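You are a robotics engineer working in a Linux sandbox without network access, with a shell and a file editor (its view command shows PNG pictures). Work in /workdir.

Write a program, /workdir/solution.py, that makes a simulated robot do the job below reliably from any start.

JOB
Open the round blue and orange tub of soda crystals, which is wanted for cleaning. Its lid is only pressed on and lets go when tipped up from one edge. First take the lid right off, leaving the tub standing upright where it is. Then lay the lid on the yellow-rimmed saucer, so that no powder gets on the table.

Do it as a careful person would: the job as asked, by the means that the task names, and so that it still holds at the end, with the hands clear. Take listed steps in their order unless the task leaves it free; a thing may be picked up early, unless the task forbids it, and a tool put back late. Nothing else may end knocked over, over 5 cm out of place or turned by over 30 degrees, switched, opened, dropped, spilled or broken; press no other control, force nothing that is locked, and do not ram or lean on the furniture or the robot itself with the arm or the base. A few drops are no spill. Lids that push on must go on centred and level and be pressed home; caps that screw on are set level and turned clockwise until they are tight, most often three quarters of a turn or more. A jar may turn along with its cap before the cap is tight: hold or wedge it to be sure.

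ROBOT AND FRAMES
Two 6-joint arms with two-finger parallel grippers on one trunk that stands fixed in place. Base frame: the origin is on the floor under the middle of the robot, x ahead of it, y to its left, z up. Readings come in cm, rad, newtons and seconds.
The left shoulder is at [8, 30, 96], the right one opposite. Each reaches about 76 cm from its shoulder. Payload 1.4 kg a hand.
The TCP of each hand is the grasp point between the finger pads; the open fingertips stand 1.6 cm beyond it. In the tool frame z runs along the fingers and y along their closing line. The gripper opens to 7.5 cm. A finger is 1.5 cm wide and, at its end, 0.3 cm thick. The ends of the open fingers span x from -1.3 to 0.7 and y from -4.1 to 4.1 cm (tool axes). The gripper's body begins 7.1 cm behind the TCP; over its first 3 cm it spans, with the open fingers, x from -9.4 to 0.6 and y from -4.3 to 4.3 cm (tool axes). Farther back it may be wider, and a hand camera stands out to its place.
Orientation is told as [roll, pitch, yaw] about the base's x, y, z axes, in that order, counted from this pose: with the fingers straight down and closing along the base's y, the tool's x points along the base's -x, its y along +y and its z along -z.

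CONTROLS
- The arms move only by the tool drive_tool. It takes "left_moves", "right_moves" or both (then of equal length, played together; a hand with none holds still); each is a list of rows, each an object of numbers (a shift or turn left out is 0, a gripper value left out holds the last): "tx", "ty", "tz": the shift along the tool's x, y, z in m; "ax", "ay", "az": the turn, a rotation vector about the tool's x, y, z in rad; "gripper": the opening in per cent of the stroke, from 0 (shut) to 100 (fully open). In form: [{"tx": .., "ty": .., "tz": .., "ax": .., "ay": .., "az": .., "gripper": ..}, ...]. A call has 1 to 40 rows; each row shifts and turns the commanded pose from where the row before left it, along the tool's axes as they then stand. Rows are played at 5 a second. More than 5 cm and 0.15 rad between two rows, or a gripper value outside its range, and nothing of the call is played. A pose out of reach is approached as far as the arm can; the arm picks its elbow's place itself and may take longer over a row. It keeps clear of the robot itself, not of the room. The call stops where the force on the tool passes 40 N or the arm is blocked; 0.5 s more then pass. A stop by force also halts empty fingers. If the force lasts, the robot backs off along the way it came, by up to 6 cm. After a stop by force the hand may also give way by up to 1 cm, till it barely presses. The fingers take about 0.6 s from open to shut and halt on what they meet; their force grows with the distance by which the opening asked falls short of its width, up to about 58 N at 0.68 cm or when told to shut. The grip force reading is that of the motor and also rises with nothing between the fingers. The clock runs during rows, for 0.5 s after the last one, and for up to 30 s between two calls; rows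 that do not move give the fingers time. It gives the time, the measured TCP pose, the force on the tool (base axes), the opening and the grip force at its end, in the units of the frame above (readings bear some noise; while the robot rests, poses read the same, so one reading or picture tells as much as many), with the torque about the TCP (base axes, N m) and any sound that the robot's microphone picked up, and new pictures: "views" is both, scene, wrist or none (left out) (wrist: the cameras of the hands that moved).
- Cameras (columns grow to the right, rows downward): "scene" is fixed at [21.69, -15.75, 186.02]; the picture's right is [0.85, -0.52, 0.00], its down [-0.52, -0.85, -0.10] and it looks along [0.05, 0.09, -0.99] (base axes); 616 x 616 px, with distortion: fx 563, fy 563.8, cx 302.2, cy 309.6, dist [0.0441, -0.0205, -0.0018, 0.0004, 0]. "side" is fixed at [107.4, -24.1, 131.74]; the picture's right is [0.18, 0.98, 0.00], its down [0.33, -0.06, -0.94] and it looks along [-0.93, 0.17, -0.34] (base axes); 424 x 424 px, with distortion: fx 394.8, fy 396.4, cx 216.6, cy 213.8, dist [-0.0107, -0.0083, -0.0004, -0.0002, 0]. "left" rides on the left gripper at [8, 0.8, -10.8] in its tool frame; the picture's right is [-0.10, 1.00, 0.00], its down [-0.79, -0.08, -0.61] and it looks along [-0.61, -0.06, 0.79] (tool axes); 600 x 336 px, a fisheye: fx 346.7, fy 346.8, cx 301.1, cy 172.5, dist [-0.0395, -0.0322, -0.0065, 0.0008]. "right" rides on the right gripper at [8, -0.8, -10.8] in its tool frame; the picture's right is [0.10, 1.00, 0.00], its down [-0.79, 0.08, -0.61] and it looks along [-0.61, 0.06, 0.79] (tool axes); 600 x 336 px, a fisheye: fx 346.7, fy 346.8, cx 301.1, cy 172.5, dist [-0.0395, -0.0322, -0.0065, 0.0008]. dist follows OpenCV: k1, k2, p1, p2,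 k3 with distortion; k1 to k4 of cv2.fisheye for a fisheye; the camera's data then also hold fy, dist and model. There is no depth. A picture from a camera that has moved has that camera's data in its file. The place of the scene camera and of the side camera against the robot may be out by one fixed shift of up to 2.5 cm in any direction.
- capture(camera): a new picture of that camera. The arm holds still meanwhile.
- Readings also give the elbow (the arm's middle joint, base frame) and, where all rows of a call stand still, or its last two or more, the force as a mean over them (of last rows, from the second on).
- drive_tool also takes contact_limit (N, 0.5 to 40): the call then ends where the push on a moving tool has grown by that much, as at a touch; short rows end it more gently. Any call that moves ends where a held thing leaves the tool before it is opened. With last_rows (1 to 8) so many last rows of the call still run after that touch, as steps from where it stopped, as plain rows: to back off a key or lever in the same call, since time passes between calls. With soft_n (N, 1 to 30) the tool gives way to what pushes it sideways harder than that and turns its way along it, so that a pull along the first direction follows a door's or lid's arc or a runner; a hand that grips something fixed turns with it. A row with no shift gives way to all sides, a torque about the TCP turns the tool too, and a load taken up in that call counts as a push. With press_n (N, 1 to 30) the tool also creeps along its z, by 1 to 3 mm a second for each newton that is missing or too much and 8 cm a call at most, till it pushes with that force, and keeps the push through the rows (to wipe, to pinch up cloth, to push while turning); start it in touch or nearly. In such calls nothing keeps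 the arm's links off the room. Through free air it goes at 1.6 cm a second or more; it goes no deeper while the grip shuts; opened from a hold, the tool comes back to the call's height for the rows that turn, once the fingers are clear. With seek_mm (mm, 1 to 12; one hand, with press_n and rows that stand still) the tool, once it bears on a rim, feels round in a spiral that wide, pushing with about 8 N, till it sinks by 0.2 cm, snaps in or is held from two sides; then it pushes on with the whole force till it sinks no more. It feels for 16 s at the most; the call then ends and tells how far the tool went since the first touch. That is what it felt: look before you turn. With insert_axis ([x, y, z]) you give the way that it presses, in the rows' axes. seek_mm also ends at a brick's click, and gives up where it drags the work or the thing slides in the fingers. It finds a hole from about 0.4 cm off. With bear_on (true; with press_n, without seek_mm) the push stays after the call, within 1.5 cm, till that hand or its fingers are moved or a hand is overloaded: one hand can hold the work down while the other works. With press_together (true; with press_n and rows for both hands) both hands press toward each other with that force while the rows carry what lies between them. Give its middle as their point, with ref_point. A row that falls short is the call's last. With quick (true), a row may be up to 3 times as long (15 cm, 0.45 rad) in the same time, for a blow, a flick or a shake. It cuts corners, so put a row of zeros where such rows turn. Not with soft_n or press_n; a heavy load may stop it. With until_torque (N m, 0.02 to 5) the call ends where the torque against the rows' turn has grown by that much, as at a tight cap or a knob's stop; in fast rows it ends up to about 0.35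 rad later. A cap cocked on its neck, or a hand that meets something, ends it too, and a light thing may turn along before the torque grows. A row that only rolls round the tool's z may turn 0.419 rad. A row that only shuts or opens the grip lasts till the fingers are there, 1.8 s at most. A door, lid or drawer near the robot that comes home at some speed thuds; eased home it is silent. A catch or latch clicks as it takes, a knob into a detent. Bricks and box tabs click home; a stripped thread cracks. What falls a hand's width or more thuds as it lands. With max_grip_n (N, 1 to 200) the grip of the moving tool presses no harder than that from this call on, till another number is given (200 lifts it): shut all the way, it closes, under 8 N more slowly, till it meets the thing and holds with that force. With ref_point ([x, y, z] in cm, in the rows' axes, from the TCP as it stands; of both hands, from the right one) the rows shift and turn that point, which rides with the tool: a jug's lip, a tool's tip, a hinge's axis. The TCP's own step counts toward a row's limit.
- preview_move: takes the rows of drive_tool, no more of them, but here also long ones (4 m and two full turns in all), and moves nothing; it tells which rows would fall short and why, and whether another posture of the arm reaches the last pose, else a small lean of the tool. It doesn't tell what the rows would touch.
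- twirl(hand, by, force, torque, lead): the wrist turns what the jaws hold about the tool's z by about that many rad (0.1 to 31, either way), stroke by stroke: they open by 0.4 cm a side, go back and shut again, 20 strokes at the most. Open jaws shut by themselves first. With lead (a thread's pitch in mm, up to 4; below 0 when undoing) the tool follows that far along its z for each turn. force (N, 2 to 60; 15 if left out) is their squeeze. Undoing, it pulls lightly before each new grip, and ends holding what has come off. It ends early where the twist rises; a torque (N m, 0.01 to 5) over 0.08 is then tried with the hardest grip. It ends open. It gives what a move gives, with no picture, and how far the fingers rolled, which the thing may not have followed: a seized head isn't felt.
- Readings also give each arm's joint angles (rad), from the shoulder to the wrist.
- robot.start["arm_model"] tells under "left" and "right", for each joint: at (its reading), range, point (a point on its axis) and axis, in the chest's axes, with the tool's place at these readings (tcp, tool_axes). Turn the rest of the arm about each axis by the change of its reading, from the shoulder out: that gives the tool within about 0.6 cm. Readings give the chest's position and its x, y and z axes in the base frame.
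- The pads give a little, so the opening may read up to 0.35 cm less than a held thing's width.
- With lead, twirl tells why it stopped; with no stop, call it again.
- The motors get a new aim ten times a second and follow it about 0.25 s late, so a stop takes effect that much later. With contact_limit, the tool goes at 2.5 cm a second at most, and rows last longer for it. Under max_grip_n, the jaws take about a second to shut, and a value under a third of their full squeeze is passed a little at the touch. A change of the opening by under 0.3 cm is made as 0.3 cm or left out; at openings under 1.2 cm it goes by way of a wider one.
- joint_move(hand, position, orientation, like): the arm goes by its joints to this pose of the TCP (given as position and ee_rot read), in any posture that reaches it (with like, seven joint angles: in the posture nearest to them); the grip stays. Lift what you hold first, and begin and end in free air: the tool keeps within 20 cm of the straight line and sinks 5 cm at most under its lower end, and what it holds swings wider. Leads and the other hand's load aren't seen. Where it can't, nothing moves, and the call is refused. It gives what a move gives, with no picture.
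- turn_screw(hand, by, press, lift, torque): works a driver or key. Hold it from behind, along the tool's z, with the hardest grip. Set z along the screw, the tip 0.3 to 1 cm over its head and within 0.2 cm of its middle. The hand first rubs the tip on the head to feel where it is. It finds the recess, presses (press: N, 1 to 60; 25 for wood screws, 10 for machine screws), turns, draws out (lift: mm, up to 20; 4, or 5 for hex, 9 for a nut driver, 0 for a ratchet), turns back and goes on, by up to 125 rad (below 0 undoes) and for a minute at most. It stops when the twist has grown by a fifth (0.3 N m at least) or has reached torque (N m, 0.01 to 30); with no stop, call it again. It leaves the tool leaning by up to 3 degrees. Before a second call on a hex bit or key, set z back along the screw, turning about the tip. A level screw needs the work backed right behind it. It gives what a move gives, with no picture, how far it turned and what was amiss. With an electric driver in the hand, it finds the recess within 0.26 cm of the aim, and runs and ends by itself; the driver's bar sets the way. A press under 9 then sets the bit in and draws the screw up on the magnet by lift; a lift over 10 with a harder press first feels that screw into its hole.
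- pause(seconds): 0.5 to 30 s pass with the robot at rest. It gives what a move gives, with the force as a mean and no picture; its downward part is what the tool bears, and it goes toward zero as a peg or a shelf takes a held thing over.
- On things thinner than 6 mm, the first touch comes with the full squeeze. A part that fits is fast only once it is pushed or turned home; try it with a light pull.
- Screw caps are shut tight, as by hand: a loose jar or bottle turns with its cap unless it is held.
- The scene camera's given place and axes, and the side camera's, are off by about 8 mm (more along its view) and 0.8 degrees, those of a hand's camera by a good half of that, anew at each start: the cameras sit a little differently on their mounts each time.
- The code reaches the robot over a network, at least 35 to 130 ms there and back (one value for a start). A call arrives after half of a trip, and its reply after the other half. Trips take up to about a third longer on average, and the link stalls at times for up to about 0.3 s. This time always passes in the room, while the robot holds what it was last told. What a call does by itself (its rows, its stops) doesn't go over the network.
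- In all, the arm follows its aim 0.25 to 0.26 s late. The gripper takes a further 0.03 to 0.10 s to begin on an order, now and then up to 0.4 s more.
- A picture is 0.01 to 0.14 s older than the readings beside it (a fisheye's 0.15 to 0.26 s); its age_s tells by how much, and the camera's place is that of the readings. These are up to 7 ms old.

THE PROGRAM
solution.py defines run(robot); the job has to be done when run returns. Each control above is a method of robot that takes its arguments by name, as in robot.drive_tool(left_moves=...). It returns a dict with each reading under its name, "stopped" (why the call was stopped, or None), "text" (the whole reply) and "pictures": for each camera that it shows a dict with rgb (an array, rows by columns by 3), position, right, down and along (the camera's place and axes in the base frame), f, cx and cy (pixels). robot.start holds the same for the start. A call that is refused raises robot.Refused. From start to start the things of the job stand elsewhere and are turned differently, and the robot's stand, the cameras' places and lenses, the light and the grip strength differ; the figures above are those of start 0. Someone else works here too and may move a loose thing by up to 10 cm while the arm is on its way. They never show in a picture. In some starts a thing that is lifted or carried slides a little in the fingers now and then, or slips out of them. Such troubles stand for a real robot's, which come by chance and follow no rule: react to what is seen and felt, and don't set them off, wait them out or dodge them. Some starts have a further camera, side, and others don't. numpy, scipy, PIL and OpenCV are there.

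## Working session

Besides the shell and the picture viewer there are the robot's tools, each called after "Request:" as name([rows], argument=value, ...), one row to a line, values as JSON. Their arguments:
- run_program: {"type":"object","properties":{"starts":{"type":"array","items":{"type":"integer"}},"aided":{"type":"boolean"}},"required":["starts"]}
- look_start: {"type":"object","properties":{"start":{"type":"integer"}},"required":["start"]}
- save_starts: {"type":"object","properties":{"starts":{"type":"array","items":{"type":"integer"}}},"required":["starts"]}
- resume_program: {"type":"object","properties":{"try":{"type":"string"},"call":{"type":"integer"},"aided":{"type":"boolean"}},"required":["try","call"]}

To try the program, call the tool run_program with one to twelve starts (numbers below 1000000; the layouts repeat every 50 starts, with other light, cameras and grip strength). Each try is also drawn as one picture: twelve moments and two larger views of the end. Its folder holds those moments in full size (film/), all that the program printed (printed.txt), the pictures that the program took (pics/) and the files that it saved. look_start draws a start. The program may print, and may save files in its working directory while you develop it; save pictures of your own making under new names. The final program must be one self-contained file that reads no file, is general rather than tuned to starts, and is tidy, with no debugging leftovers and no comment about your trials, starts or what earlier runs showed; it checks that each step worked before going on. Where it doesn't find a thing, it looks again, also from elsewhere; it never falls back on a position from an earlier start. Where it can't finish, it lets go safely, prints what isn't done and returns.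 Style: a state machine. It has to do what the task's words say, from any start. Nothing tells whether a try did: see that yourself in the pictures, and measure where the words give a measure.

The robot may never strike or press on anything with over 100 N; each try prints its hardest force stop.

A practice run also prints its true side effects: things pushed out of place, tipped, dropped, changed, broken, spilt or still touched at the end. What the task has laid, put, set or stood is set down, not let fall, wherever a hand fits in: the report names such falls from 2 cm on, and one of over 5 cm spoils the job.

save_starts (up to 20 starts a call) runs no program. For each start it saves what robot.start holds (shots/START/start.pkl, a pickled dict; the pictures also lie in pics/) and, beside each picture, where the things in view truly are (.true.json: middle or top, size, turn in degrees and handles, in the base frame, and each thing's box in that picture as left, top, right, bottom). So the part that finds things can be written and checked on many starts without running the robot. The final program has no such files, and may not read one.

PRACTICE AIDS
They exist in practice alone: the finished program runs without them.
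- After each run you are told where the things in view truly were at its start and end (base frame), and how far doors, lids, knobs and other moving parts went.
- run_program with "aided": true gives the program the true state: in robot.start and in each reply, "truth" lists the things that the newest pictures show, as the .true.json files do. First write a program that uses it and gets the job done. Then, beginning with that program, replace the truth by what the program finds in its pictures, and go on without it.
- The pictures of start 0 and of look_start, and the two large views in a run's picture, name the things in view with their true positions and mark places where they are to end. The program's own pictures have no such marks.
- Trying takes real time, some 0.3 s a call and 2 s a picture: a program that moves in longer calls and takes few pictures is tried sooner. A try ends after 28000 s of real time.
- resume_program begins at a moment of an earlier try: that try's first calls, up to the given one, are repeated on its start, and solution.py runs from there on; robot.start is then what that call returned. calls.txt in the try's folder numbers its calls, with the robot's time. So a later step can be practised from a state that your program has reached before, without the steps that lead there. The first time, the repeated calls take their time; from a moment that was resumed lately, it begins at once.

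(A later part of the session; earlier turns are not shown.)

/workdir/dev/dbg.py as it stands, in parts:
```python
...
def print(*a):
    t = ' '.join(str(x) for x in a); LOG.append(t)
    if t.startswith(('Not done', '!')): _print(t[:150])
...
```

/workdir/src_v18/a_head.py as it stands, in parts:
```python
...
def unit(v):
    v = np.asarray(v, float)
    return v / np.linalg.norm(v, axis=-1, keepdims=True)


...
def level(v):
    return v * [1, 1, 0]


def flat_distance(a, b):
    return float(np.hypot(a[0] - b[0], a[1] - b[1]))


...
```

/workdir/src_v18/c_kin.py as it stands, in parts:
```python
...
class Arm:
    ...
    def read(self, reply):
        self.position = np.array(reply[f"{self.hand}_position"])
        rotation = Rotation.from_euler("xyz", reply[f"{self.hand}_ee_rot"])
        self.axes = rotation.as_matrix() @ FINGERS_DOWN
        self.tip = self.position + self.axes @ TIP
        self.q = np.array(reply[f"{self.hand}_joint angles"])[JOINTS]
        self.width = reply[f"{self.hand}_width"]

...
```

```bash
cd /workdir; cat dev/dbg.py; cat dev/f_scoop.py; cat pl.sh; cat dev/ed.py
```

```text
# ------------------------------------------------ dev logging
import pickle, time
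np.set_printoptions(precision=2, suppress=True, linewidth=200)
LAST = {}
_print = print; LOG = []
def print(*a):
    t = ' '.join(str(x) for x in a); LOG.append(t)
    if t.startswith(('Not done', '!')): _print(t[:150])
def _truth(r):
    t = r.get('truth')
    if not t: return ''
    if isinstance(t, dict): t = t.get('things', t)
    LAST.update({x['name']: x for x in t}); T = {x['name']: x for x in t}
    return ' '.join(f"{k[:4]}{T[k]['centre']}t{T[k]['tilt']}y{T[k]['yaw']:.0f}" for k in ('soda crystals tub', 'lid', 'saucer') if k in T).replace(', ', ',')
class Spy:
    def __init__(s, robot): s.r = robot; s.start = robot.start; s.Refused = robot.Refused; s.n = 0
    def __getattr__(s, k): return getattr(s.r, k)
    def capture(s, **kw):
        r = s.r.capture(**kw); s.n += 1; print(f'  #{s.n} cap', kw['camera'], _truth(r)); return r
    def joint_move(s, **kw):
        s.n += 1; return s.r.joint_move(**kw)
    def drive_tool(s, **kw):
        r = s.r.drive_tool(**kw); s.n += 1; s.last = r; s.kw = kw
        snd = [l for l in r['text'].split('\n') if 'sound' in l.lower() or 'short' in l.lower()]
        if r['stopped'] or snd: print(f'  #{s.n} STOP', r['stopped'], snd)
        return r
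JL = []
_drive = Arms.drive
def drive(s, paths, widths=None, **kw):
    before = {a: (a.aim.copy(), a.q.copy()) for a in paths}
    try: _drive(s, paths, widths, **kw)
    finally:
        for a in paths: JL.append(dict(n=s.robot.n, hand=a.hand, aim0=before[a][0], q0=before[a][1], aim=a.aim.copy(), q=a.q.copy(), path=np.array(paths[a]), F=s.robot.last[a.hand + '_wrist_force']))
        r = s.robot.last; o = f"  #{s.robot.n} t{r['time_s']:.0f}"
        for a in paths:
            p, R = a.kin.pose(a.aim)
            o += f" | {a.hand[0]} {a.tip} e{a.position - p} w{a.width:.2f} F{np.round(r[a.hand + '_wrist_force']).astype(int)} m{a.kin.margin(a.q):.2f}"
        print(o, _truth(r))
Arms.drive = drive
def _pack(p):
    if not hasattr(p, 'pk'): p.pk = {**{k: v for k, v in p.__dict__.items() if k not in ('rgb', 'hidden', 'channels', 'darkest')}, 'rgb': cv2.imencode('.png', p.rgb.astype(np.uint8))[1], 'hidden': cv2.imencode('.png', p.hidden)[1]}
    return p.pk
_fit = fit_outline
FITS = []
def fit_outline(picture, outline, top, normal=UP, *aa, **kw):
    f = _fit(picture, outline, top, normal, *aa, **kw)
    print(f'     fit {outline.__name__[:-8] or 'tub'} {f.top} d{f.top - top} n{np.degrees(f.normal[:2])} {f.found} {f.share:.2f}')
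    FITS.append(dict(n=ROBOT.n, outline=outline.__name__, seat=getattr(outline, '__self__', None) and (outline.__self__.shift, outline.__self__.slope), top=top, normal=normal, kw=kw, fit=(f.top, f.normal, f.found, f.share), pic=_pack(picture), truth=dict(LAST)))
    return f
def _wrap(cls, name):
    g = getattr(cls, name)
    def h(*a, **k):
        v = g(*a, **k); print('     ' + name, v); return v
    setattr(cls, name, h)
_wrap(Arm, 'locate'); _wrap(Job, 'lid_gap')
def push_of(arm):
    G = np.column_stack([arm.kin.give(arm.q, e) for e in np.eye(3)]); w = 1 / FRICTION_LAG
    return np.linalg.lstsq(G * w[:, None], (arm.aim - arm.q) * w, rcond=None)[0]
_clamp = Job.press
def clamp(s, at):
    v = _clamp(s, at); SUM.extend('E' * (at.stroke == 0)); s.sq = s.squeeze; print('   SQUEEZE', s.sq, [(push_of(w.arm).round(0), round(float(w.arm.kin.strain(w.arm.q, w.arm.aim)), 2)) for w in s.ways]); return v
Job.press = clamp
_pry = Job.pry
SUM = []
def pry(s):
    v = _pry(s); print('   POPPED', s.lid_loose, s.sq); SUM.append(f"Q{s.sq:.0f}{'+' if s.lid_loose else '-'}"); return v
Job.pry = pry
_pc = plan_clamp
def _desc(a): return f"{a.arm.hand} in {np.degrees(azimuth_of(a.ahead)):.0f} hd {np.degrees(azimuth_of(a.axes[:,2])):.0f} dip {-np.degrees(np.arcsin(a.axes[2,2])):.0f} s{a.axes[2,1]:.2f} off{a.arm.offset}"
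def plan_clamp(arms, layout, *a):
    r = _pc(arms, layout, *a); print('   PLAN', layout.tub, layout.saucer, _desc(r[0]), '|', _desc(r[1]), [round(w.hardship(layout), 1) for w in r]); return r
_pp = plan_pinch
def plan_pinch(arms, layout, *a):
    r = _pp(arms, layout, *a); print('   PLAN', layout.tub, layout.saucer, _desc(r[0]), layout.seating.shift); return r
_fd = find_discs
def find_discs(p, *a):
    r = _fd(p, *a); print('     discs', [(d.centre[:2].round(1), round(float(d.radius), 2), round(float(d.score), 2), round(float(d.band))) for d in r]); return r
_seating = read_seating
def read_seating(*a):
    v = _seating(*a); print('     seating', *((v.shift, np.degrees(v.slope)) if v else ('none',))); return v
def _state(name):
    g = getattr(Job, name)
    def h(s):
        print(name)
        try: return g(s)
        except Setback as e: print('! ' + name + ':', str(e)[:60]); raise
    setattr(Job, name, h)
def _states():
    for n in 'survey sight_tub clamp pry unclamp sight_lid pinch scoop free draw regrip lift carry line_up lay release check finish recover bring_back put_back ease'.split():
        if hasattr(Job, n): _state(n)
def _result():
    if 'lid' not in LAST: return ''
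    L, S = LAST['lid'], LAST['saucer']; return f"lid off {flat_distance(L['centre'], S['centre']):.1f} z{L['centre'][2]} t{L['tilt']} n{ROBOT.n}"
_run = run
def run(robot):
    global ROBOT
    _states(); ROBOT = Spy(robot); print(_truth(robot.start))
    try: _run(ROBOT)
    except Exception:
        import traceback; print('! ' + traceback.format_exc()[-140:]); LOG.append(traceback.format_exc())
    finally: print('!', *SUM, _result()); open('log.txt', 'w').write('\n'.join(LOG) + '\n'); pickle.dump(FITS, open('fits.pkl', 'wb')); pickle.dump(JL, open('joints.pkl', 'wb'))

_ls = lid_stray
def lid_stray(*a):
    v = _ls(*a); t = ''
    if 'lid' in LAST: t = (np.array(LAST['lid']['centre']) - LAST['saucer']['centre'])
    print('     stray', v, 'true', t); return v
_fm = find_marks
def find_marks(*a):
    v = _fm(*a); print('     marks', v[0], round(float(v[1]), 2)); return v

_bs = body_shift
def body_shift(*a):
    v = _bs(*a); print('     body_shift', round(float(v), 2)); return v

# injection: the lid is let go above the tub, D cm farther from the hand; the scoop is preferred
import os, re
_V = int(re.search(r'start(\d+)', os.getcwd())[1]) // 50 % 4
_D = (0.0, 0.5, 1.2, 2.5)[_V]; SUM.append(f'D{_D}'); _c = []; _draw = Job.draw; _pw = pinch_ways
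def draw(s):
    if _c: return _draw(s)
    _c.append(1); way = s.ways[0]; arm = way.arm
    for tip in (s.seat + 3.0 * UP, s.seat + 3.0 * UP + _D * way.ahead): s.arms.glide(arm, tip, way.axes, 0.7)
    s.arms.grip(arm, 2.6); s.arms.glide(arm, arm.tip - 3.5 * way.ahead, way.axes, 3.5); s.arms.grip(arm, 0.0)
    print('   INJECT drop'); raise Setback('injected slip')
Job.draw = draw
def pinch_ways(arm, side, lid):
    return [(c - 3 if lid.recedes(w.ahead) else c + 5 * (lid.offset > 0), w) for c, w in _pw(arm, side, lid)]
#!/bin/sh
# pl.sh RUN_START [pattern] [width]: compact log, e.g. pl.sh 17_4
d=/workdir/runs/$(printf %03d ${1%_*})_start${1#*_}; f=$d/log.txt; [ -f $f ] || f=$d/printed.txt
if [ -n "$S" ]; then e='s/ soda\[[^]]*\]t[0-9]*y[-0-9]*//'; else e='s/ sauc\[[^]]*\]t[0-9]*y[-0-9]*//'; fi
sed -e "$e" -e 's/\(\.[0-9][0-9]\)[0-9]*/\1/g' -e 's/  */ /g' -e 's/\[ /[/g' -e 's/ \]/]/g' $f | grep -E "${2:-.}" | cut -c1-${3:-200}
def sub(f,*pairs):
    s=open('/workdir/'+f).read()
    for a,b in pairs:
        assert s.count(a)==1,(f,s.count(a),a)
        s=s.replace(a,b)
    open('/workdir/'+f,'w').write(s)
```

```bash
cd /workdir; ls runs | grep -E '^0(69|7)'; ls runs/069_start5003 runs/070_start5003 runs/070_start5008; cat runs/069_start5003/printed.txt; cat runs/069_start5008/printed.txt
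```

```text
069_start5000
069_start5001
069_start5002
069_start5003
069_start5004
069_start5005
069_start5006
069_start5007
069_start5008
069_start5009
069_start5010
069_start5011
070_start5003
070_start5008
071_start5008
072_start5008
runs/069_start5003:
calls.txt
film
film.png
pics
printed.txt
solution.py

runs/070_start5003:
calls.txt
film
film.png
fits.pkl
joints.pkl
log.txt
pics
printed.txt
solution.py

runs/070_start5008:
calls.txt
film
film.png
fits.pkl
joints.pkl
log.txt
pics
printed.txt
solution.py
Not done: take the lid off the tub and lay it on the saucer (the hands cannot get at the tub from two sides).
Not done: take the lid off the tub and lay it on the saucer (the tub and its lid are not where they were).
```

```bash
cd /workdir; ./pl.sh 70_5003 'PLAN|SQUEEZE|POPPED|STOP|^!|^ease|lid_gap' 220 | head -70; echo; sed -n 1,60p runs/069_start5003/calls.txt | cut -c1-150 | head -5; wc -l runs/069_start5003/calls.txt
```

```text
 PLAN [70.82 -20.18 100.2] [66.15 -0.46 91.] left in -90 hd -54 dip -1 s0.98 off[0. 0. 0.] | right in 52 hd 52 dip 28 s0.00 off[0. 0. 0.] [np.float64(9.2), np.float64(1.4)]
 PLAN [70.82 -20.18 100.2] [66.15 -0.46 91.] left in -90 hd -54 dip -1 s0.98 off[-1.25 -1.21 -1.24] | right in 52 hd 52 dip 32 s0.00 off[-1.13 -0.71 -1.22] [np.float64(6.3), np.float64(0.9)]
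ease
 SQUEEZE 3.75 [(array([-4., -1., 0.]), 1.2), (array([-0., 4., 1.]), 0.41)]
 PLAN [70.82 -20.18 100.2] [66.15 -0.46 91.] left in -90 hd -70 dip -4 s0.98 off[-2.47 0.04 -1.04] | right in 52 hd 52 dip 36 s0.00 off[-2.67 0.97 -0.75] [np.float64(1.8), np.float64(0.5)]
 PLAN [70.82 -20.18 100.2] [66.15 -0.46 91.] left in -95 hd -65 dip -2 s0.98 off[-1.82 0.42 -1.18] | right in 55 hd 55 dip 32 s0.00 off[-1.86 0.72 -1.2] [np.float64(3.3), np.float64(0.9)]
 SQUEEZE 8.25 [(array([-3., -7., -1.]), 0.91), (array([-0., 8., 2.]), 0.55)]
 lid_gap 0.43
 POPPED True 8.25
 PLAN [70.58 -19.23 100.2] [66.15 -0.46 91.] right in -23 hd -23 dip 2 s-1.00 off[-1.76 0.18 -0.71] [0. 0. 0.]
 PLAN [70.58 -19.23 100.2] [66.15 -0.46 91.] right in -23 hd -23 dip 2 s-1.00 off[-0.5 -0.64 -1.4] [0. 0. 0.]
 lid_gap 2.01
! E Q8+ lid off 1.3 z90.8 t6 n106

1 3.6 s drive_tool
2 4.4 s joint_move
3 5.2 s joint_move
4 5.3 s capture
5 11.8 s drive_tool
426 runs/069_start5003/calls.txt
```

```bash
cd /workdir; for d in runs/*_start*; do s=${d##*start}; l=$((s%50)); if [ $l = 3 ] || [ $l = 2 ] || [ $l = 21 ]; then if [ -f $d/log.txt ]; then r=${d#runs/}; n=${r%%_*}; if [ $((10#$n)) -ge 48 ]; then echo "$r L$l: $(tail -1 $d/log.txt | cut -c1-120) stops=$(grep -c STOP $d/log.txt)"; fi; fi; fi; done | sort -k2,2 -s
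```

```text
048_start21 L21: ! E Q11+ lid off 1.5 z90.8 t8 n98 stops=0
048_start71 L21: ! E Q11+ Q13+ lid off 1.4 z90.8 t7 n185 stops=0
049_start71 L21: ! E Q11+ lid off 1.4 z90.7 t7 n98 stops=0
062_start821 L21: ! var6 E Q11+ lid off 21.6 z99.6 t7 n107 stops=1
063_start2071 L21: ! D0.5 E Q11+ lid off 1.3 z90.7 t5 n141 stops=0
064_start2221 L21: ! D0.0 E Q10+ lid off 1.3 z90.7 t7 n131 stops=0
064_start2271 L21: ! D0.5 E Q11+ lid off 1.3 z90.8 t8 n126 stops=0
065_start3021 L21: ! E Q10+ lid off 1.6 z90.8 t9 n160 stops=1
067_start3021 L21: ! E Q11+ lid off 1.2 z90.7 t5 n111 stops=0
068_start3021 L21: ! E Q11+ lid off 1.2 z90.8 t7 n104 stops=0
068_start4521 L21: ! E Q10+ lid off 1.1 z90.8 t6 n101 stops=0
048_start102 L2: ! E lid off 0.9 z90.7 t5 n141 stops=2
048_start2 L2: ! E lid off 1.3 z90.7 t5 n182 stops=4
048_start52 L2: ! E lid off 1.3 z90.7 t6 n110 stops=1
049_start102 L2: ! E Q10+ lid off 1.4 z90.8 t7 n104 stops=0
049_start152 L2: ! E Q12+ lid off 1.4 z90.8 t6 n108 stops=0
049_start2 L2: ! E Q12+ lid off 1.4 z90.8 t7 n130 stops=1
049_start52 L2: ! E Q10+ lid off 1.4 z90.7 t6 n160 stops=1
054_start502 L2: ! E lid off 1.4 z90.8 t6 n112 stops=1
062_start802 L2: ! var6 E lid off 1.4 z90.8 t8 n140 stops=1
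064_start2202 L2: ! D0.0 E lid off 23.9 z99.2 t0 n141 stops=1
065_start2202 L2: ! E lid off 1.7 z90.8 t7 n165 stops=1
065_start3002 L2: ! E Q10+ lid off 1.1 z90.7 t6 n190 stops=2
067_start2202 L2: ! E Q11+ lid off 1.9 z90.8 t7 n221 stops=5
068_start2202 L2: ! E Q11+ lid off 1.3 z90.7 t5 n209 stops=2
068_start3002 L2: ! E lid off 1.3 z90.7 t7 n101 stops=1
068_start4502 L2: ! E lid off 1.4 z90.7 t7 n128 stops=2
068_start4552 L2: ! E lid off 1.2 z90.7 t7 n101 stops=1
048_start103 L3: ! E Q12+ lid off 1.1 z90.7 t7 n108 stops=0
048_start3 L3: ! E Q7- Q10+ lid off 1.2 z90.7 t6 n143 stops=0
048_start53 L3: ! E Q10+ lid off 1.3 z90.8 t6 n109 stops=0
049_start153 L3: ! E Q10+ lid off 1.3 z90.8 t5 n108 stops=0
054_start503 L3: ! E Q10+ lid off 1.2 z90.7 t5 n115 stops=0
064_start2253 L3: ! D0.5 E Q10- Q10+ lid off 1.1 z90.7 t5 n165 stops=0
065_start3003 L3: ! E Q6- Q10- lid off 1.3 z90.8 t6 n159 stops=1
068_start3003 L3: ! E Q9- Q12+ lid off 1.3 z90.7 t7 n126 stops=0
068_start4503 L3: ! E Q8- Q10+ lid off 1.6 z90.8 t9 n126 stops=0
068_start4553 L3: ! E Q10+ lid off 1.3 z90.8 t7 n108 stops=0
070_start5003 L3: ! E Q8+ lid off 1.3 z90.8 t6 n106 stops=0
```

```bash
cd /workdir; cat dev/t110.py; echo ------; cat dev/t111.py; echo ------; cat dev/t113.py; echo -----; cat dev/f_both.py; echo ----; cat dev/f_inj.py
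```

```text
exec(open('/workdir/dev/dv.py').read())
# collect the looks at askew lids
out=[]
for f in sorted(glob.glob('/workdir/runs/0[5-9]*/fits.pkl')):
    if f.split('/')[-2]<'053': continue
    try: F=pickle.load(open(f,'rb'))
    except Exception as e: continue
    by={}
    for x in F:
        if x['seat'] and np.linalg.norm(x['seat'][0][:2])>1.3 and not x['kw']: by.setdefault(x['n'],[]).append(x)
    for n,X in by.items():
        T=X[0]['truth']
        if 'lid' not in T or T['lid']['centre'][2]<99 or T['lid']['tilt']>20: continue
        s=level(np.array(T['lid']['centre'])-T['soda crystals tub']['centre'])
        b=max(X,key=lambda x:x['fit'][2]*x['fit'][3])
        out.append(dict(run=f.split('/')[-2],n=n,pic=X[0]['pic'],guess=X[0]['top'],normal=X[0]['normal'],seat=X[0]['seat'][0],true=s,tilt=T['lid']['tilt'],z=T['lid']['centre'][2],fit=b['fit']))
pickle.dump(out,open('/workdir/dev/askew.pkl','wb')); print(len(out))
------
exec(open('/workdir/dev/dv.py').read())
from multiprocessing import Pool
D=pickle.load(open('/workdir/dev/askew.pkl','rb'))
def joint(seat):
    return lambda eye,top,normal: lid_outline(eye,top,unit(normal+seat.slope))+body_outline(eye,top-seat.shift,normal)
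def job(d):
    p=unpack(d['pic']); true=Seating.cocked(d['true'])
    ref=search(p,joint(true),d['fit'][0],d['normal'],NEAR)
    view=d['fit'][0]-p.position; a=unit(level(view)); ax=np.array([a,np.cross(UP,a),UP])
    return f"{d['run'][:3]}_{d['run'][9:]:5s} #{d['n']:3d} up{-view[2]:4.0f} s{ax[:2]@d['true']} t{d['tilt']} est{ax[:2]@(d['seat']-d['true'])} ref {ref.found} {ref.share:.2f} | lid {d['fit'][2]} {d['fit'][3]:.2f} err{ax@(d['fit'][0]-ref.top)}"
if __name__=='__main__':
    np.set_printoptions(precision=1)
    with Pool(2) as P: print('\n'.join(P.map(job,D,1)))
------
exec(open('/workdir/dev/dv.py').read())
from multiprocessing import Pool
A=pickle.load(open('/workdir/dev/askew.pkl','rb'))
up=lambda d:d['pic']['position'][2]-d['fit'][0][2]
D=[b for a,b in zip(A,A[1:]) if a['run']==b['run'] and up(a)>7>up(b) and b['n']-a['n']<=4]
def joint(seat):
    return lambda eye,top,normal: lid_outline(eye,top,unit(normal+seat.slope))+body_outline(eye,top-seat.shift,normal)
def job(d):
    p=unpack(d['pic']); view=d['fit'][0]-p.position; normal,top=d['normal'],d['guess']
    a=unit(level(view)); ax=np.array([a,np.cross(UP,a),UP])
    true=Seating.cocked(d['true']); ref=search(p,joint(true),top,normal,NEAR)
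    b=search(p,body_outline,top-d['seat'],normal,NEAR)
    s=Seating.cocked(level(top-b.top)); f=search(p,joint(s),top,normal,NEAR)
    g=search(p,joint(Seating.cocked(level(d['seat']))),top,normal,NEAR)
    return f"{d['run'][:3]}_{d['run'][9:]:4s} s{ax[:2]@d['true']} ref {ref.share:.2f} guess{ax@(top-ref.top)} | body {b.found} {b.share:.2f} {ax@(b.top-ref.top+true.shift)} ds{ax[:2]@(s.shift-true.shift)} joint {f.share:.2f} b{ax@(f.top-s.shift-ref.top+true.shift)} | plain {g.share:.2f} b{ax@(g.top-d['seat']-ref.top+true.shift)}"
if __name__=='__main__':
    np.set_printoptions(precision=1)
    with Pool(2) as P: print('\n'.join(P.map(job,D,1)))
-----

import os, re
_n = int(re.search(r'start(\d+)', os.getcwd())[1])
if 1000 <= _n < 2000: exec("\n# fault injection: an over-long first stroke (finger passes the skirt); odd variants add a stop after it\nimport os, re\n_m = re.search(r'start(\\d+)', os.getcwd()); VARIANT, LAY = divmod(int(_m[1]), 50)\nif VARIANT >= 20:\n    SUM.append(f'pass{VARIANT % 2}')\n    ATTEMPTS = (ATTEMPTS[1]._replace(stroke=4.2),) + ATTEMPTS[1:]\n    if VARIANT % 2:\n        _th = Job.lid_gap; _c = []\n        def lid_gap(s, arm):\n            if not _c:\n                _c.append(1); s.arms.drive({w.arm: [w.arm.q] for w in s.ways}); raise Setback('injected: blocked')\n            return _th(s, arm)\n        Job.lid_gap = lid_gap\n")
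elif _n < 1000: exec("\nimport os, re\n_m = re.search(r'start(\\d+)', os.getcwd()); VARIANT, LAY = divmod(int(_m[1]), 50); VARIANT %= 10\nSUM.append(f'var{VARIANT}')\nDIR = heading(LAY * 2.4)\nCOUNT = {}\ndef _after(name, nth, fn):\n    g = getattr(Job, name)\n    def h(s, *a, **k):\n        v = g(s, *a, **k); COUNT[name] = COUNT.get(name, 0) + 1\n        if COUNT[name] == nth: print('   INJECT', name, DIR); fn(s)\n        return v\n    setattr(Job, name, h)\ndef _tub(s): s.layout.tub = s.layout.tub + 9.5 * DIR\ndef _sau(s): s.layout.saucer = s.layout.saucer + 9.5 * DIR\ndef _late(s): s.saucer = s.saucer + 8 * DIR; s.layout.saucer = s.layout.saucer + 8 * DIR\nif VARIANT == 0: _after('survey', 1, _tub)\nif VARIANT == 1: _after('survey', 2, _sau)\nif VARIANT == 2: _after('survey', 2, _tub)\nif VARIANT == 3:\n    _mv = Job.move_to\n    def move_to(s, gap, **k):\n        if 'widths' in k and not COUNT:\n            COUNT['x'] = 1; print('   INJECT descent', DIR)\n            for a in s.arms.both: a.offset = a.offset + 4.5 * DIR\n        return _mv(s, gap, **k)\n    Job.move_to = move_to\nif VARIANT == 4: _after('carry', 1, _late)\nif VARIANT == 5:\n    _loc = Arm.locate\n    def locate(s, p, outline, *a):\n        if outline is saucer_outline:\n            COUNT['s'] = COUNT.get('s', 0) + 1\n            if COUNT['s'] <= 2: return None\n        return _loc(s, p, outline, *a)\n    Arm.locate = locate\ndef _drop(s, tip):\n    way = s.ways[0]; arm = way.arm\n    s.arms.drive({arm: arm.straight(tip, way.axes)}, pace=0.7)\n    s.arms.grip(arm, 2.6); s.arms.drive({arm: arm.straight(arm.tip - 3.5 * way.ahead * (VARIANT == 8), way.axes)}, pace=3.5); s.arms.grip(arm, 0.0)\n    print('   INJECT drop'); raise Setback('injected slip')\ndef _instead(name, fn):\n    g = getattr(Job, name)\n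    def h(s):\n        COUNT[name] = COUNT.get(name, 0) + 1\n        return fn(s) if COUNT[name] == 1 else g(s)\n    setattr(Job, name, h)\nif VARIANT == 6: _instead('draw', lambda s: _drop(s, s.seat + 3.0 * UP))\nif VARIANT == 7:\n    def _d7(s):\n        way = s.ways[0]; s.arms.drive({way.arm: way.arm.straight(s.seat + 3.6 * UP, way.axes)}, pace=0.7)\n        _drop(s, s.seat + 3.6 * UP - 1.8 * way.ahead)\n    _instead('draw', _d7)\nif VARIANT == 8:\n    def _d8(s):\n        way = s.ways[0]; way.arm.holds_lid = s.lid_off = True\n        _drop(s, s.seat + 3.0 * UP + 1.5 * way.ahead)\n    _instead('lift', _d8)\n")
elif _n >= 100000:
    # a descent that runs into the robot's own body: tests the fall-short path
    HOPELESS = 1e3; _c = []; _pw = pinch_ways; SUM.append('short')
    def pinch_ways(arm, side, lid):
        if any('short' in s or 'reach' in s for s in JOB[0].setbacks): return _pw(arm, side, lid)
        return [(c, w) for c, w in _pw(arm, side, lid) if arm.hand == 'right' and side < 0 and abs(azimuth_of(w.ahead) - 1.18) < 0.05]
    JOB = []; _ji = Job.__init__
    def _init(s, r): _ji(s, r); JOB.append(s)
    Job.__init__ = _init
----

import os, re
_m = re.search(r'start(\d+)', os.getcwd()); VARIANT, LAY = divmod(int(_m[1]), 50); VARIANT %= 10
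SUM.append(f'var{VARIANT}')
DIR = heading(LAY * 2.4)
COUNT = {}
def _after(name, nth, fn):
    g = getattr(Job, name)
    def h(s, *a, **k):
        v = g(s, *a, **k); COUNT[name] = COUNT.get(name, 0) + 1
        if COUNT[name] == nth: print('   INJECT', name, DIR); fn(s)
        return v
    setattr(Job, name, h)
def _tub(s): s.layout.tub = s.layout.tub + 9.5 * DIR
def _sau(s): s.layout.saucer = s.layout.saucer + 9.5 * DIR
def _late(s): s.saucer = s.saucer + 8 * DIR; s.layout.saucer = s.layout.saucer + 8 * DIR
if VARIANT == 0: _after('survey', 1, _tub)
if VARIANT == 1: _after('survey', 2, _sau)
if VARIANT == 2: _after('survey', 2, _tub)
if VARIANT == 3:
    _mv = Job.move_to
    def move_to(s, gap, **k):
        if 'widths' in k and not COUNT:
            COUNT['x'] = 1; print('   INJECT descent', DIR)
            for a in s.arms.both: a.offset = a.offset + 4.5 * DIR
        return _mv(s, gap, **k)
    Job.move_to = move_to
if VARIANT == 4: _after('carry', 1, _late)
if VARIANT == 5:
    _loc = Arm.locate
    def locate(s, p, outline, *a):
        if outline is saucer_outline:
            COUNT['s'] = COUNT.get('s', 0) + 1
            if COUNT['s'] <= 2: return None
        return _loc(s, p, outline, *a)
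    Arm.locate = locate
def _drop(s, tip):
    way = s.ways[0]; arm = way.arm
    s.arms.drive({arm: arm.straight(tip, way.axes)}, pace=0.7)
    s.arms.grip(arm, 2.6); s.arms.drive({arm: arm.straight(arm.tip - 3.5 * way.ahead * (VARIANT == 8), way.axes)}, pace=3.5); s.arms.grip(arm, 0.0)
    print('   INJECT drop'); raise Setback('injected slip')
def _instead(name, fn):
    g = getattr(Job, name)
    def h(s):
        COUNT[name] = COUNT.get(name, 0) + 1
        return fn(s) if COUNT[name] == 1 else g(s)
    setattr(Job, name, h)
if VARIANT == 6: _instead('draw', lambda s: _drop(s, s.seat + 3.0 * UP))
if VARIANT == 7:
    def _d7(s):
        way = s.ways[0]; s.arms.drive({way.arm: way.arm.straight(s.seat + 3.6 * UP, way.axes)}, pace=0.7)
        _drop(s, s.seat + 3.6 * UP - 1.8 * way.ahead)
    _instead('draw', _d7)
if VARIANT == 8:
    def _d8(s):
        way = s.ways[0]; way.arm.holds_lid = s.lid_off = True
        _drop(s, s.seat + 3.0 * UP + 1.5 * way.ahead)
    _instead('lift', _d8)
```

```bash
cd /workdir; cat > dev/t115.py <<'E'
exec(open('/workdir/dev/dv.py').read())
A=pickle.load(open('/workdir/dev/askew.pkl','rb'))
seen=set()
np.set_printoptions(precision=2,suppress=True)
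for d in A:
    k=(d['run'],tuple(np.round(d['seat'],2)))
    if k in seen: continue
    seen.add(k)
    v=unit(level(d['fit'][0]-np.array([21.7,-15.75,186]))); tan=flat_distance(d['fit'][0],[21.7,-15.75])/86
    e=level(d['seat'])-d['true']; u=unit(d['true'])
    print(d['run'][:3],d['run'][9:],f"true {d['true'][:2]} |{np.linalg.norm(d['true']):.1f}| z{d['z']} t{d['tilt']} err {e[:2]} along shift {e@u:.2f} along view {e@v:.2f} u.v {u@v:.2f} tan {tan:.2f}")
E
python3 dev/t115.py
```

```text
053 262 true [-2.9 -1.9] |3.5| z99.5 t9 err [0.3  0.25] along shift -0.39 along view 0.28 u.v -0.78 tan 0.30
053 283 true [-2.4 -2.6] |3.5| z99.5 t9 err [0.28 0.24] along shift -0.36 along view 0.30 u.v -0.76 tan 0.21
053 356 true [-2.3 -0.5] |2.4| z99.6 t8 err [0.41 0.26] along shift -0.46 along view 0.49 u.v -0.94 tan 0.60
053 364 true [-3.1  0.3] |3.1| z99.5 t8 err [ 0.09 -0.07] along shift -0.10 along view 0.07 u.v -0.93 tan 0.44
053 374 true [-0.8  2.7] |2.8| z99.5 t8 err [ 0.09 -0.34] along shift -0.35 along view 0.09 u.v -0.27 tan 0.19
053 375 true [-1.3  2.6] |2.9| z99.5 t8 err [ 0.34 -0.19] along shift -0.32 along view 0.27 u.v -0.18 tan 0.46
059 94 true [1.5 1.2] |1.9| z99.6 t7 err [ 0.39 -0.02] along shift 0.29 along view 0.39 u.v 0.73 tan 0.36
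061 810 true [ 0.7 -0.8] |1.1| z99.6 t6 err [ 0.26 -0.16] along shift 0.30 along view 0.26 u.v 0.65 tan 0.48
061 822 true [ 0.4 -1.5] |1.6| z99.6 t7 err [ 0.32 -0.43] along shift 0.50 along view 0.28 u.v 0.16 tan 0.29
061 833 true [0.9 3.6] |3.7| z99.4 t9 err [0.3  0.49] along shift 0.55 along view 0.46 u.v 0.58 tan 0.23
062 824 true [ 0.1 -1.1] |1.1| z99.6 t6 err [ 0.37 -0.55] along shift 0.58 along view 0.43 u.v 0.19 tan 0.20
063 2110 true [ 0.2 -1.2] |1.2| z99.7 t7 err [ 0.28 -0.49] along shift 0.53 along view 0.29 u.v 0.17 tan 0.47
063 2165 true [1.8 1.8] |2.5| z99.6 t8 err [0.61 0.37] along shift 0.69 along view 0.65 u.v 0.79 tan 0.39
064 2233 true [0.1 0.6] |0.6| z99.7 t3 err [2.21 3.26] along shift 3.58 along view 3.26 u.v 0.52 tan 0.28
064 2346 true [ 1.2 -0.4] |1.3| z99.6 t6 err [0.24 0.16] along shift 0.18 along view 0.26 u.v 0.92 tan 0.51
064 2354 true [ 0.1 -2.6] |2.6| z99.6 t8 err [ 0.14 -0.47] along shift 0.47 along view 0.35 u.v 0.52 tan 0.20
064 2354 true [ 0.1 -2.6] |2.6| z99.6 t8 err [ 0.14 -0.7 ] along shift 0.71 along view 0.48 u.v 0.54 tan 0.21
064 2354 true [ 0.  -2.7] |2.7| z99.6 t8 err [ 0.24 -0.84] along shift 0.84 along view 0.62 u.v 0.49 tan 0.20
064 2396 true [ 2.5 -0.6] |2.6| z99.6 t8 err [0.39 0.12] along shift 0.35 along view 0.40 u.v 0.95 tan 0.53
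064 2396 true [ 2.6 -0.6] |2.7| z99.6 t8 err [0.53 0.12] along shift 0.49 along view 0.54 u.v 0.95 tan 0.53
065 2202 true [-2.4  2.1] |3.2| z99.5 t9 err [ 0.19 -0.63] along shift -0.55 along view 0.26 u.v -0.82 tan 0.50
```

```bash
cd /workdir; cat dev/t112.py; echo -----; cat dev/t114.py; echo ----; cat dev/dv.py; python3 - <<'E'
import pickle,numpy as np
A=pickle.load(open('/workdir/dev/askew.pkl','rb'))
print(len(A), sum(d['pic']['position'][2]-d['fit'][0][2]>7 for d in A))
E
```

```text
exec(open('/workdir/dev/dv.py').read())
from multiprocessing import Pool
D=[d for d in pickle.load(open('/workdir/dev/askew.pkl','rb'))]
def joint(seat):
    return lambda eye,top,normal: lid_outline(eye,top,unit(normal+seat.slope))+body_outline(eye,top-turn(np.cross(UP,normal))@seat.shift,normal)
def job(d):
    p=unpack(d['pic']); view=d['fit'][0]-p.position
    if -view[2]<7: return None
    t0=time.time()
    normal=d['normal']; lid=search(p,lid_outline,d['guess'],normal,FAR); lean=turn(np.cross(UP,normal))
    line=np.arange(-4.5,4.6,0.25); shifts=lattice(line,line,[0.38])
    s1=level(shifts[contrast(p,body_outline,lid.top,normal,-shifts@lean.T).argmax()])
    # body fit, brought along its ray to the seat's plane
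    n2=unit(lid.normal-Seating.cocked(s1+1e-6).slope)
    b=fit_outline(p,body_outline,lid.top-lean@(s1+.38*UP),normal,(8,4,3),slack=0.5,lean=0.03)
    s2=level(turn(np.cross(UP,b.normal)).T@(lid.top-b.top))
    f1=fit_outline(p,joint(Seating.cocked(s1+1e-6)),lid.top,normal); f2=fit_outline(p,joint(Seating.cocked(s2)),lid.top,normal)
    a=unit(level(view)); ax=np.array([a,np.cross(UP,a)])
    return d,ax@d['true'],ax@(s1-d['true']),ax@(s2-d['true']),lid,b,f1,f2,time.time()-t0
if __name__=='__main__':
    np.set_printoptions(precision=1)
    with Pool(2) as P: R=[r for r in P.map(job,D,1) if r]
    for k in(2,3): E=np.array([r[k] for r in R]); print(len(R),'mean',E.mean(0).round(2).tolist(),'sd',E.std(0).round(2).tolist(),'max',abs(E).max(0).round(2).tolist(),'share',np.percentile([r[k+4].share for r in R],[0,10,50]).round(2).tolist())
    for d,s,e1,e2,lid,b,f1,f2,t in sorted(R,key=lambda r:-abs(r[3]).max())[:12]: print(d['run'],d['n'],s,e1,e2,f'lid {lid.found} {lid.share:.2f} body {b.found} {b.share:.2f} joint {f1.share:.2f} {f2.share:.2f} {t:.1f}s')
-----
exec(open('/workdir/dev/dv.py').read())
from multiprocessing import Pool
D=[d for d in pickle.load(open('/workdir/dev/askew.pkl','rb'))]
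Seating.outline=lambda seat,eye,top,normal: lid_outline(eye,top,unit(normal+seat.slope))+body_outline(eye,top-seat.shift,normal)
def mend(picture,seating,top,normal,R):
    line=np.arange(-R,R+.1,0.25); shifts=seating.shift+lattice(line,line,[0])
    best=shifts[contrast(picture,body_outline,top,normal,-shifts).argmax()]
    return max(seating,Seating.cocked(level(best)),key=lambda s:fit_outline(picture,s.outline,top,normal).merit())
def job(d):
    p=unpack(d['pic']); view=d['fit'][0]-p.position
    if -view[2]<7: return None
    a=unit(level(view)); ax=np.array([a,np.cross(UP,a)]); o=[]
    for extra in (0,1.5):
        seat=Seating.cocked(level(d['seat'])+extra*unit(level(d['seat'])))
        f=search(p,seat.outline,d['guess'],d['normal'],FAR)
        o+=[ax@(seat.shift-d['true'])]+[ax@(mend(p,seat,f.top,f.normal,R).shift-d['true']) for R in(2,3)]+[[f.share,np.linalg.norm(f.top-d['fit'][0])]]
    return d['run'],d['n'],ax@d['true'],np.array(o)
if __name__=='__main__':
    np.set_printoptions(precision=1)
    with Pool(2) as P: R=[r for r in P.map(job,D,1) if r]
    E=np.array([r[3] for r in R])
    for k in range(8):
        print(k, np.percentile(np.linalg.norm(E[:,k],axis=1),[50,75,90,100]).round(2).tolist() if k%4<3 else ('share',np.percentile(E[:,k,0],[0,10,50]).round(2).tolist(),'move',np.percentile(E[:,k,1],[50,90,100]).round(2).tolist()))
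    for r in sorted(R,key=lambda r:-abs(r[3][[1,5]]).max())[:9]: print(*r[:3],*r[3][[0,1,2,5,6]])
----
import pickle,json,time,glob,sys,os
for f in ('a_head','b_vis','c_kin'): exec(open(f'/workdir/src/{f}.py').read())
np.set_printoptions(precision=2,suppress=True,linewidth=170)
def load_pic(path):
    d=json.load(open(path[:-4]+'.json')); d['rgb']=cv2.imread(path)[:,:,::-1]; return d
def draw(p,outline,top,normal,scale=1.5,col=(0,255,0),im=None):
    if im is None:
        im=p.rgb[:,:,::-1].copy(); im[p.hidden>0]=im[p.hidden>0]*0.7+[60,0,60]
        im=cv2.resize(im.astype(np.uint8),None,fx=scale,fy=scale,interpolation=cv2.INTER_CUBIC)
    for pts,_,_,keep,_ in outline(p.position,top,normal):
        for u in p.project(pts[keep]): cv2.circle(im,tuple(np.round((u+.5)*scale-.5).astype(int)),1,col,-1)
    return im
def grid(ims,n,out='/workdir/v/a.png'):
    H=max(i.shape[0] for i in ims); W=max(i.shape[1] for i in ims)
    ims=[np.pad(i,((0,H-i.shape[0]),(0,W-i.shape[1]),(0,0))) for i in ims]
    while len(ims)%n: ims.append(ims[0]*0)
    cv2.imwrite(out,np.vstack([np.hstack(ims[k:k+n]) for k in range(0,len(ims),n)]))

def unpack(d):
    p=Picture.__new__(Picture); p.__dict__.update(d); p.rgb=cv2.imdecode(d['rgb'],1).astype(np.float32); p.hidden=cv2.imdecode(d['hidden'],0); p.channels={}; p.darkest=p.rgb.min(2); p.white=np.percentile(p.darkest,99.7); return p
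def load_fits(run):
    a,_,b=str(run).partition("_"); return pickle.load(open(glob.glob(f"/workdir/runs/{int(a):03d}_start{b or chr(42)}/fits.pkl")[0],"rb"))
93 45
```

```bash
cd /workdir; time python3 dev/t112.py
```

```text
45 mean [-0.1, -0.03] sd [0.87, 0.53] max [3.51, 3.17] share [0.7, 0.8, 0.91]
45 mean [-0.19, -0.12] sd [0.67, 0.52] max [2.77, 3.44] share [0.71, 0.8, 0.9]
061_start833 63 [-2.6  2.7] [ 2.8 -3.2] [ 2.8 -3.4] lid 272 0.99 body 33 0.34 joint 0.77 0.77 1.0s
061_start822 63 [-0.2 -1.5] [0.2 0.2] [-2.   0.2] lid 274 1.00 body 52 0.63 joint 0.86 0.76 0.9s
059_start94 60 [-0.2  1.9] [-3.5  0.2] [-1.8 -0.4] lid 275 1.00 body 40 0.50 joint 0.80 0.80 1.0s
061_start833 61 [-3.7 -0.1] [-0.7 -0.1] [-1.3 -0.2] lid 274 1.00 body 55 0.66 joint 0.92 0.85 0.9s
053_start356 83 [-2.   1.3] [-0.5  0.1] [-1.2  0.2] lid 251 0.91 body 73 0.90 joint 0.88 0.80 0.9s
053_start283 78 [-3.  -1.8] [-0.2 -0.4] [-0.7 -0.2] lid 274 0.99 body 54 0.75 joint 0.95 0.95 0.8s
065_start2202 130 [-2.7  1.8] [0.1 0.2] [-0.6  0.1] lid 258 0.97 body 48 0.71 joint 0.91 0.92 0.9s
053_start283 80 [-3.  -1.8] [-0.4 -0.3] [-0.5 -0.2] lid 275 1.00 body 63 0.77 joint 0.94 0.94 0.8s
064_start2396 96 [2.2 1.5] [-1.2  0.7] [-0.5  0.1] lid 260 0.94 body 31 0.38 joint 0.76 0.80 1.0s
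065_start2202 132 [-2.7  1.8] [-0.3 -0.1] [-0.5  0.1] lid 263 0.95 body 52 0.72 joint 0.88 0.89 0.9s
059_start94 58 [-0.2  1.9] [-3.2  0.3] [-0.4 -0.5] lid 273 0.99 body 40 0.57 joint 0.80 0.83 1.0s
062_start824 65 [-0.1 -1.1] [0.2 0.1] [-0.5  0. ] lid 267 0.97 body 72 0.88 joint 0.93 0.92 0.9s
real	0m21.418s
user	0m40.514s
sys	0m0.941s
```

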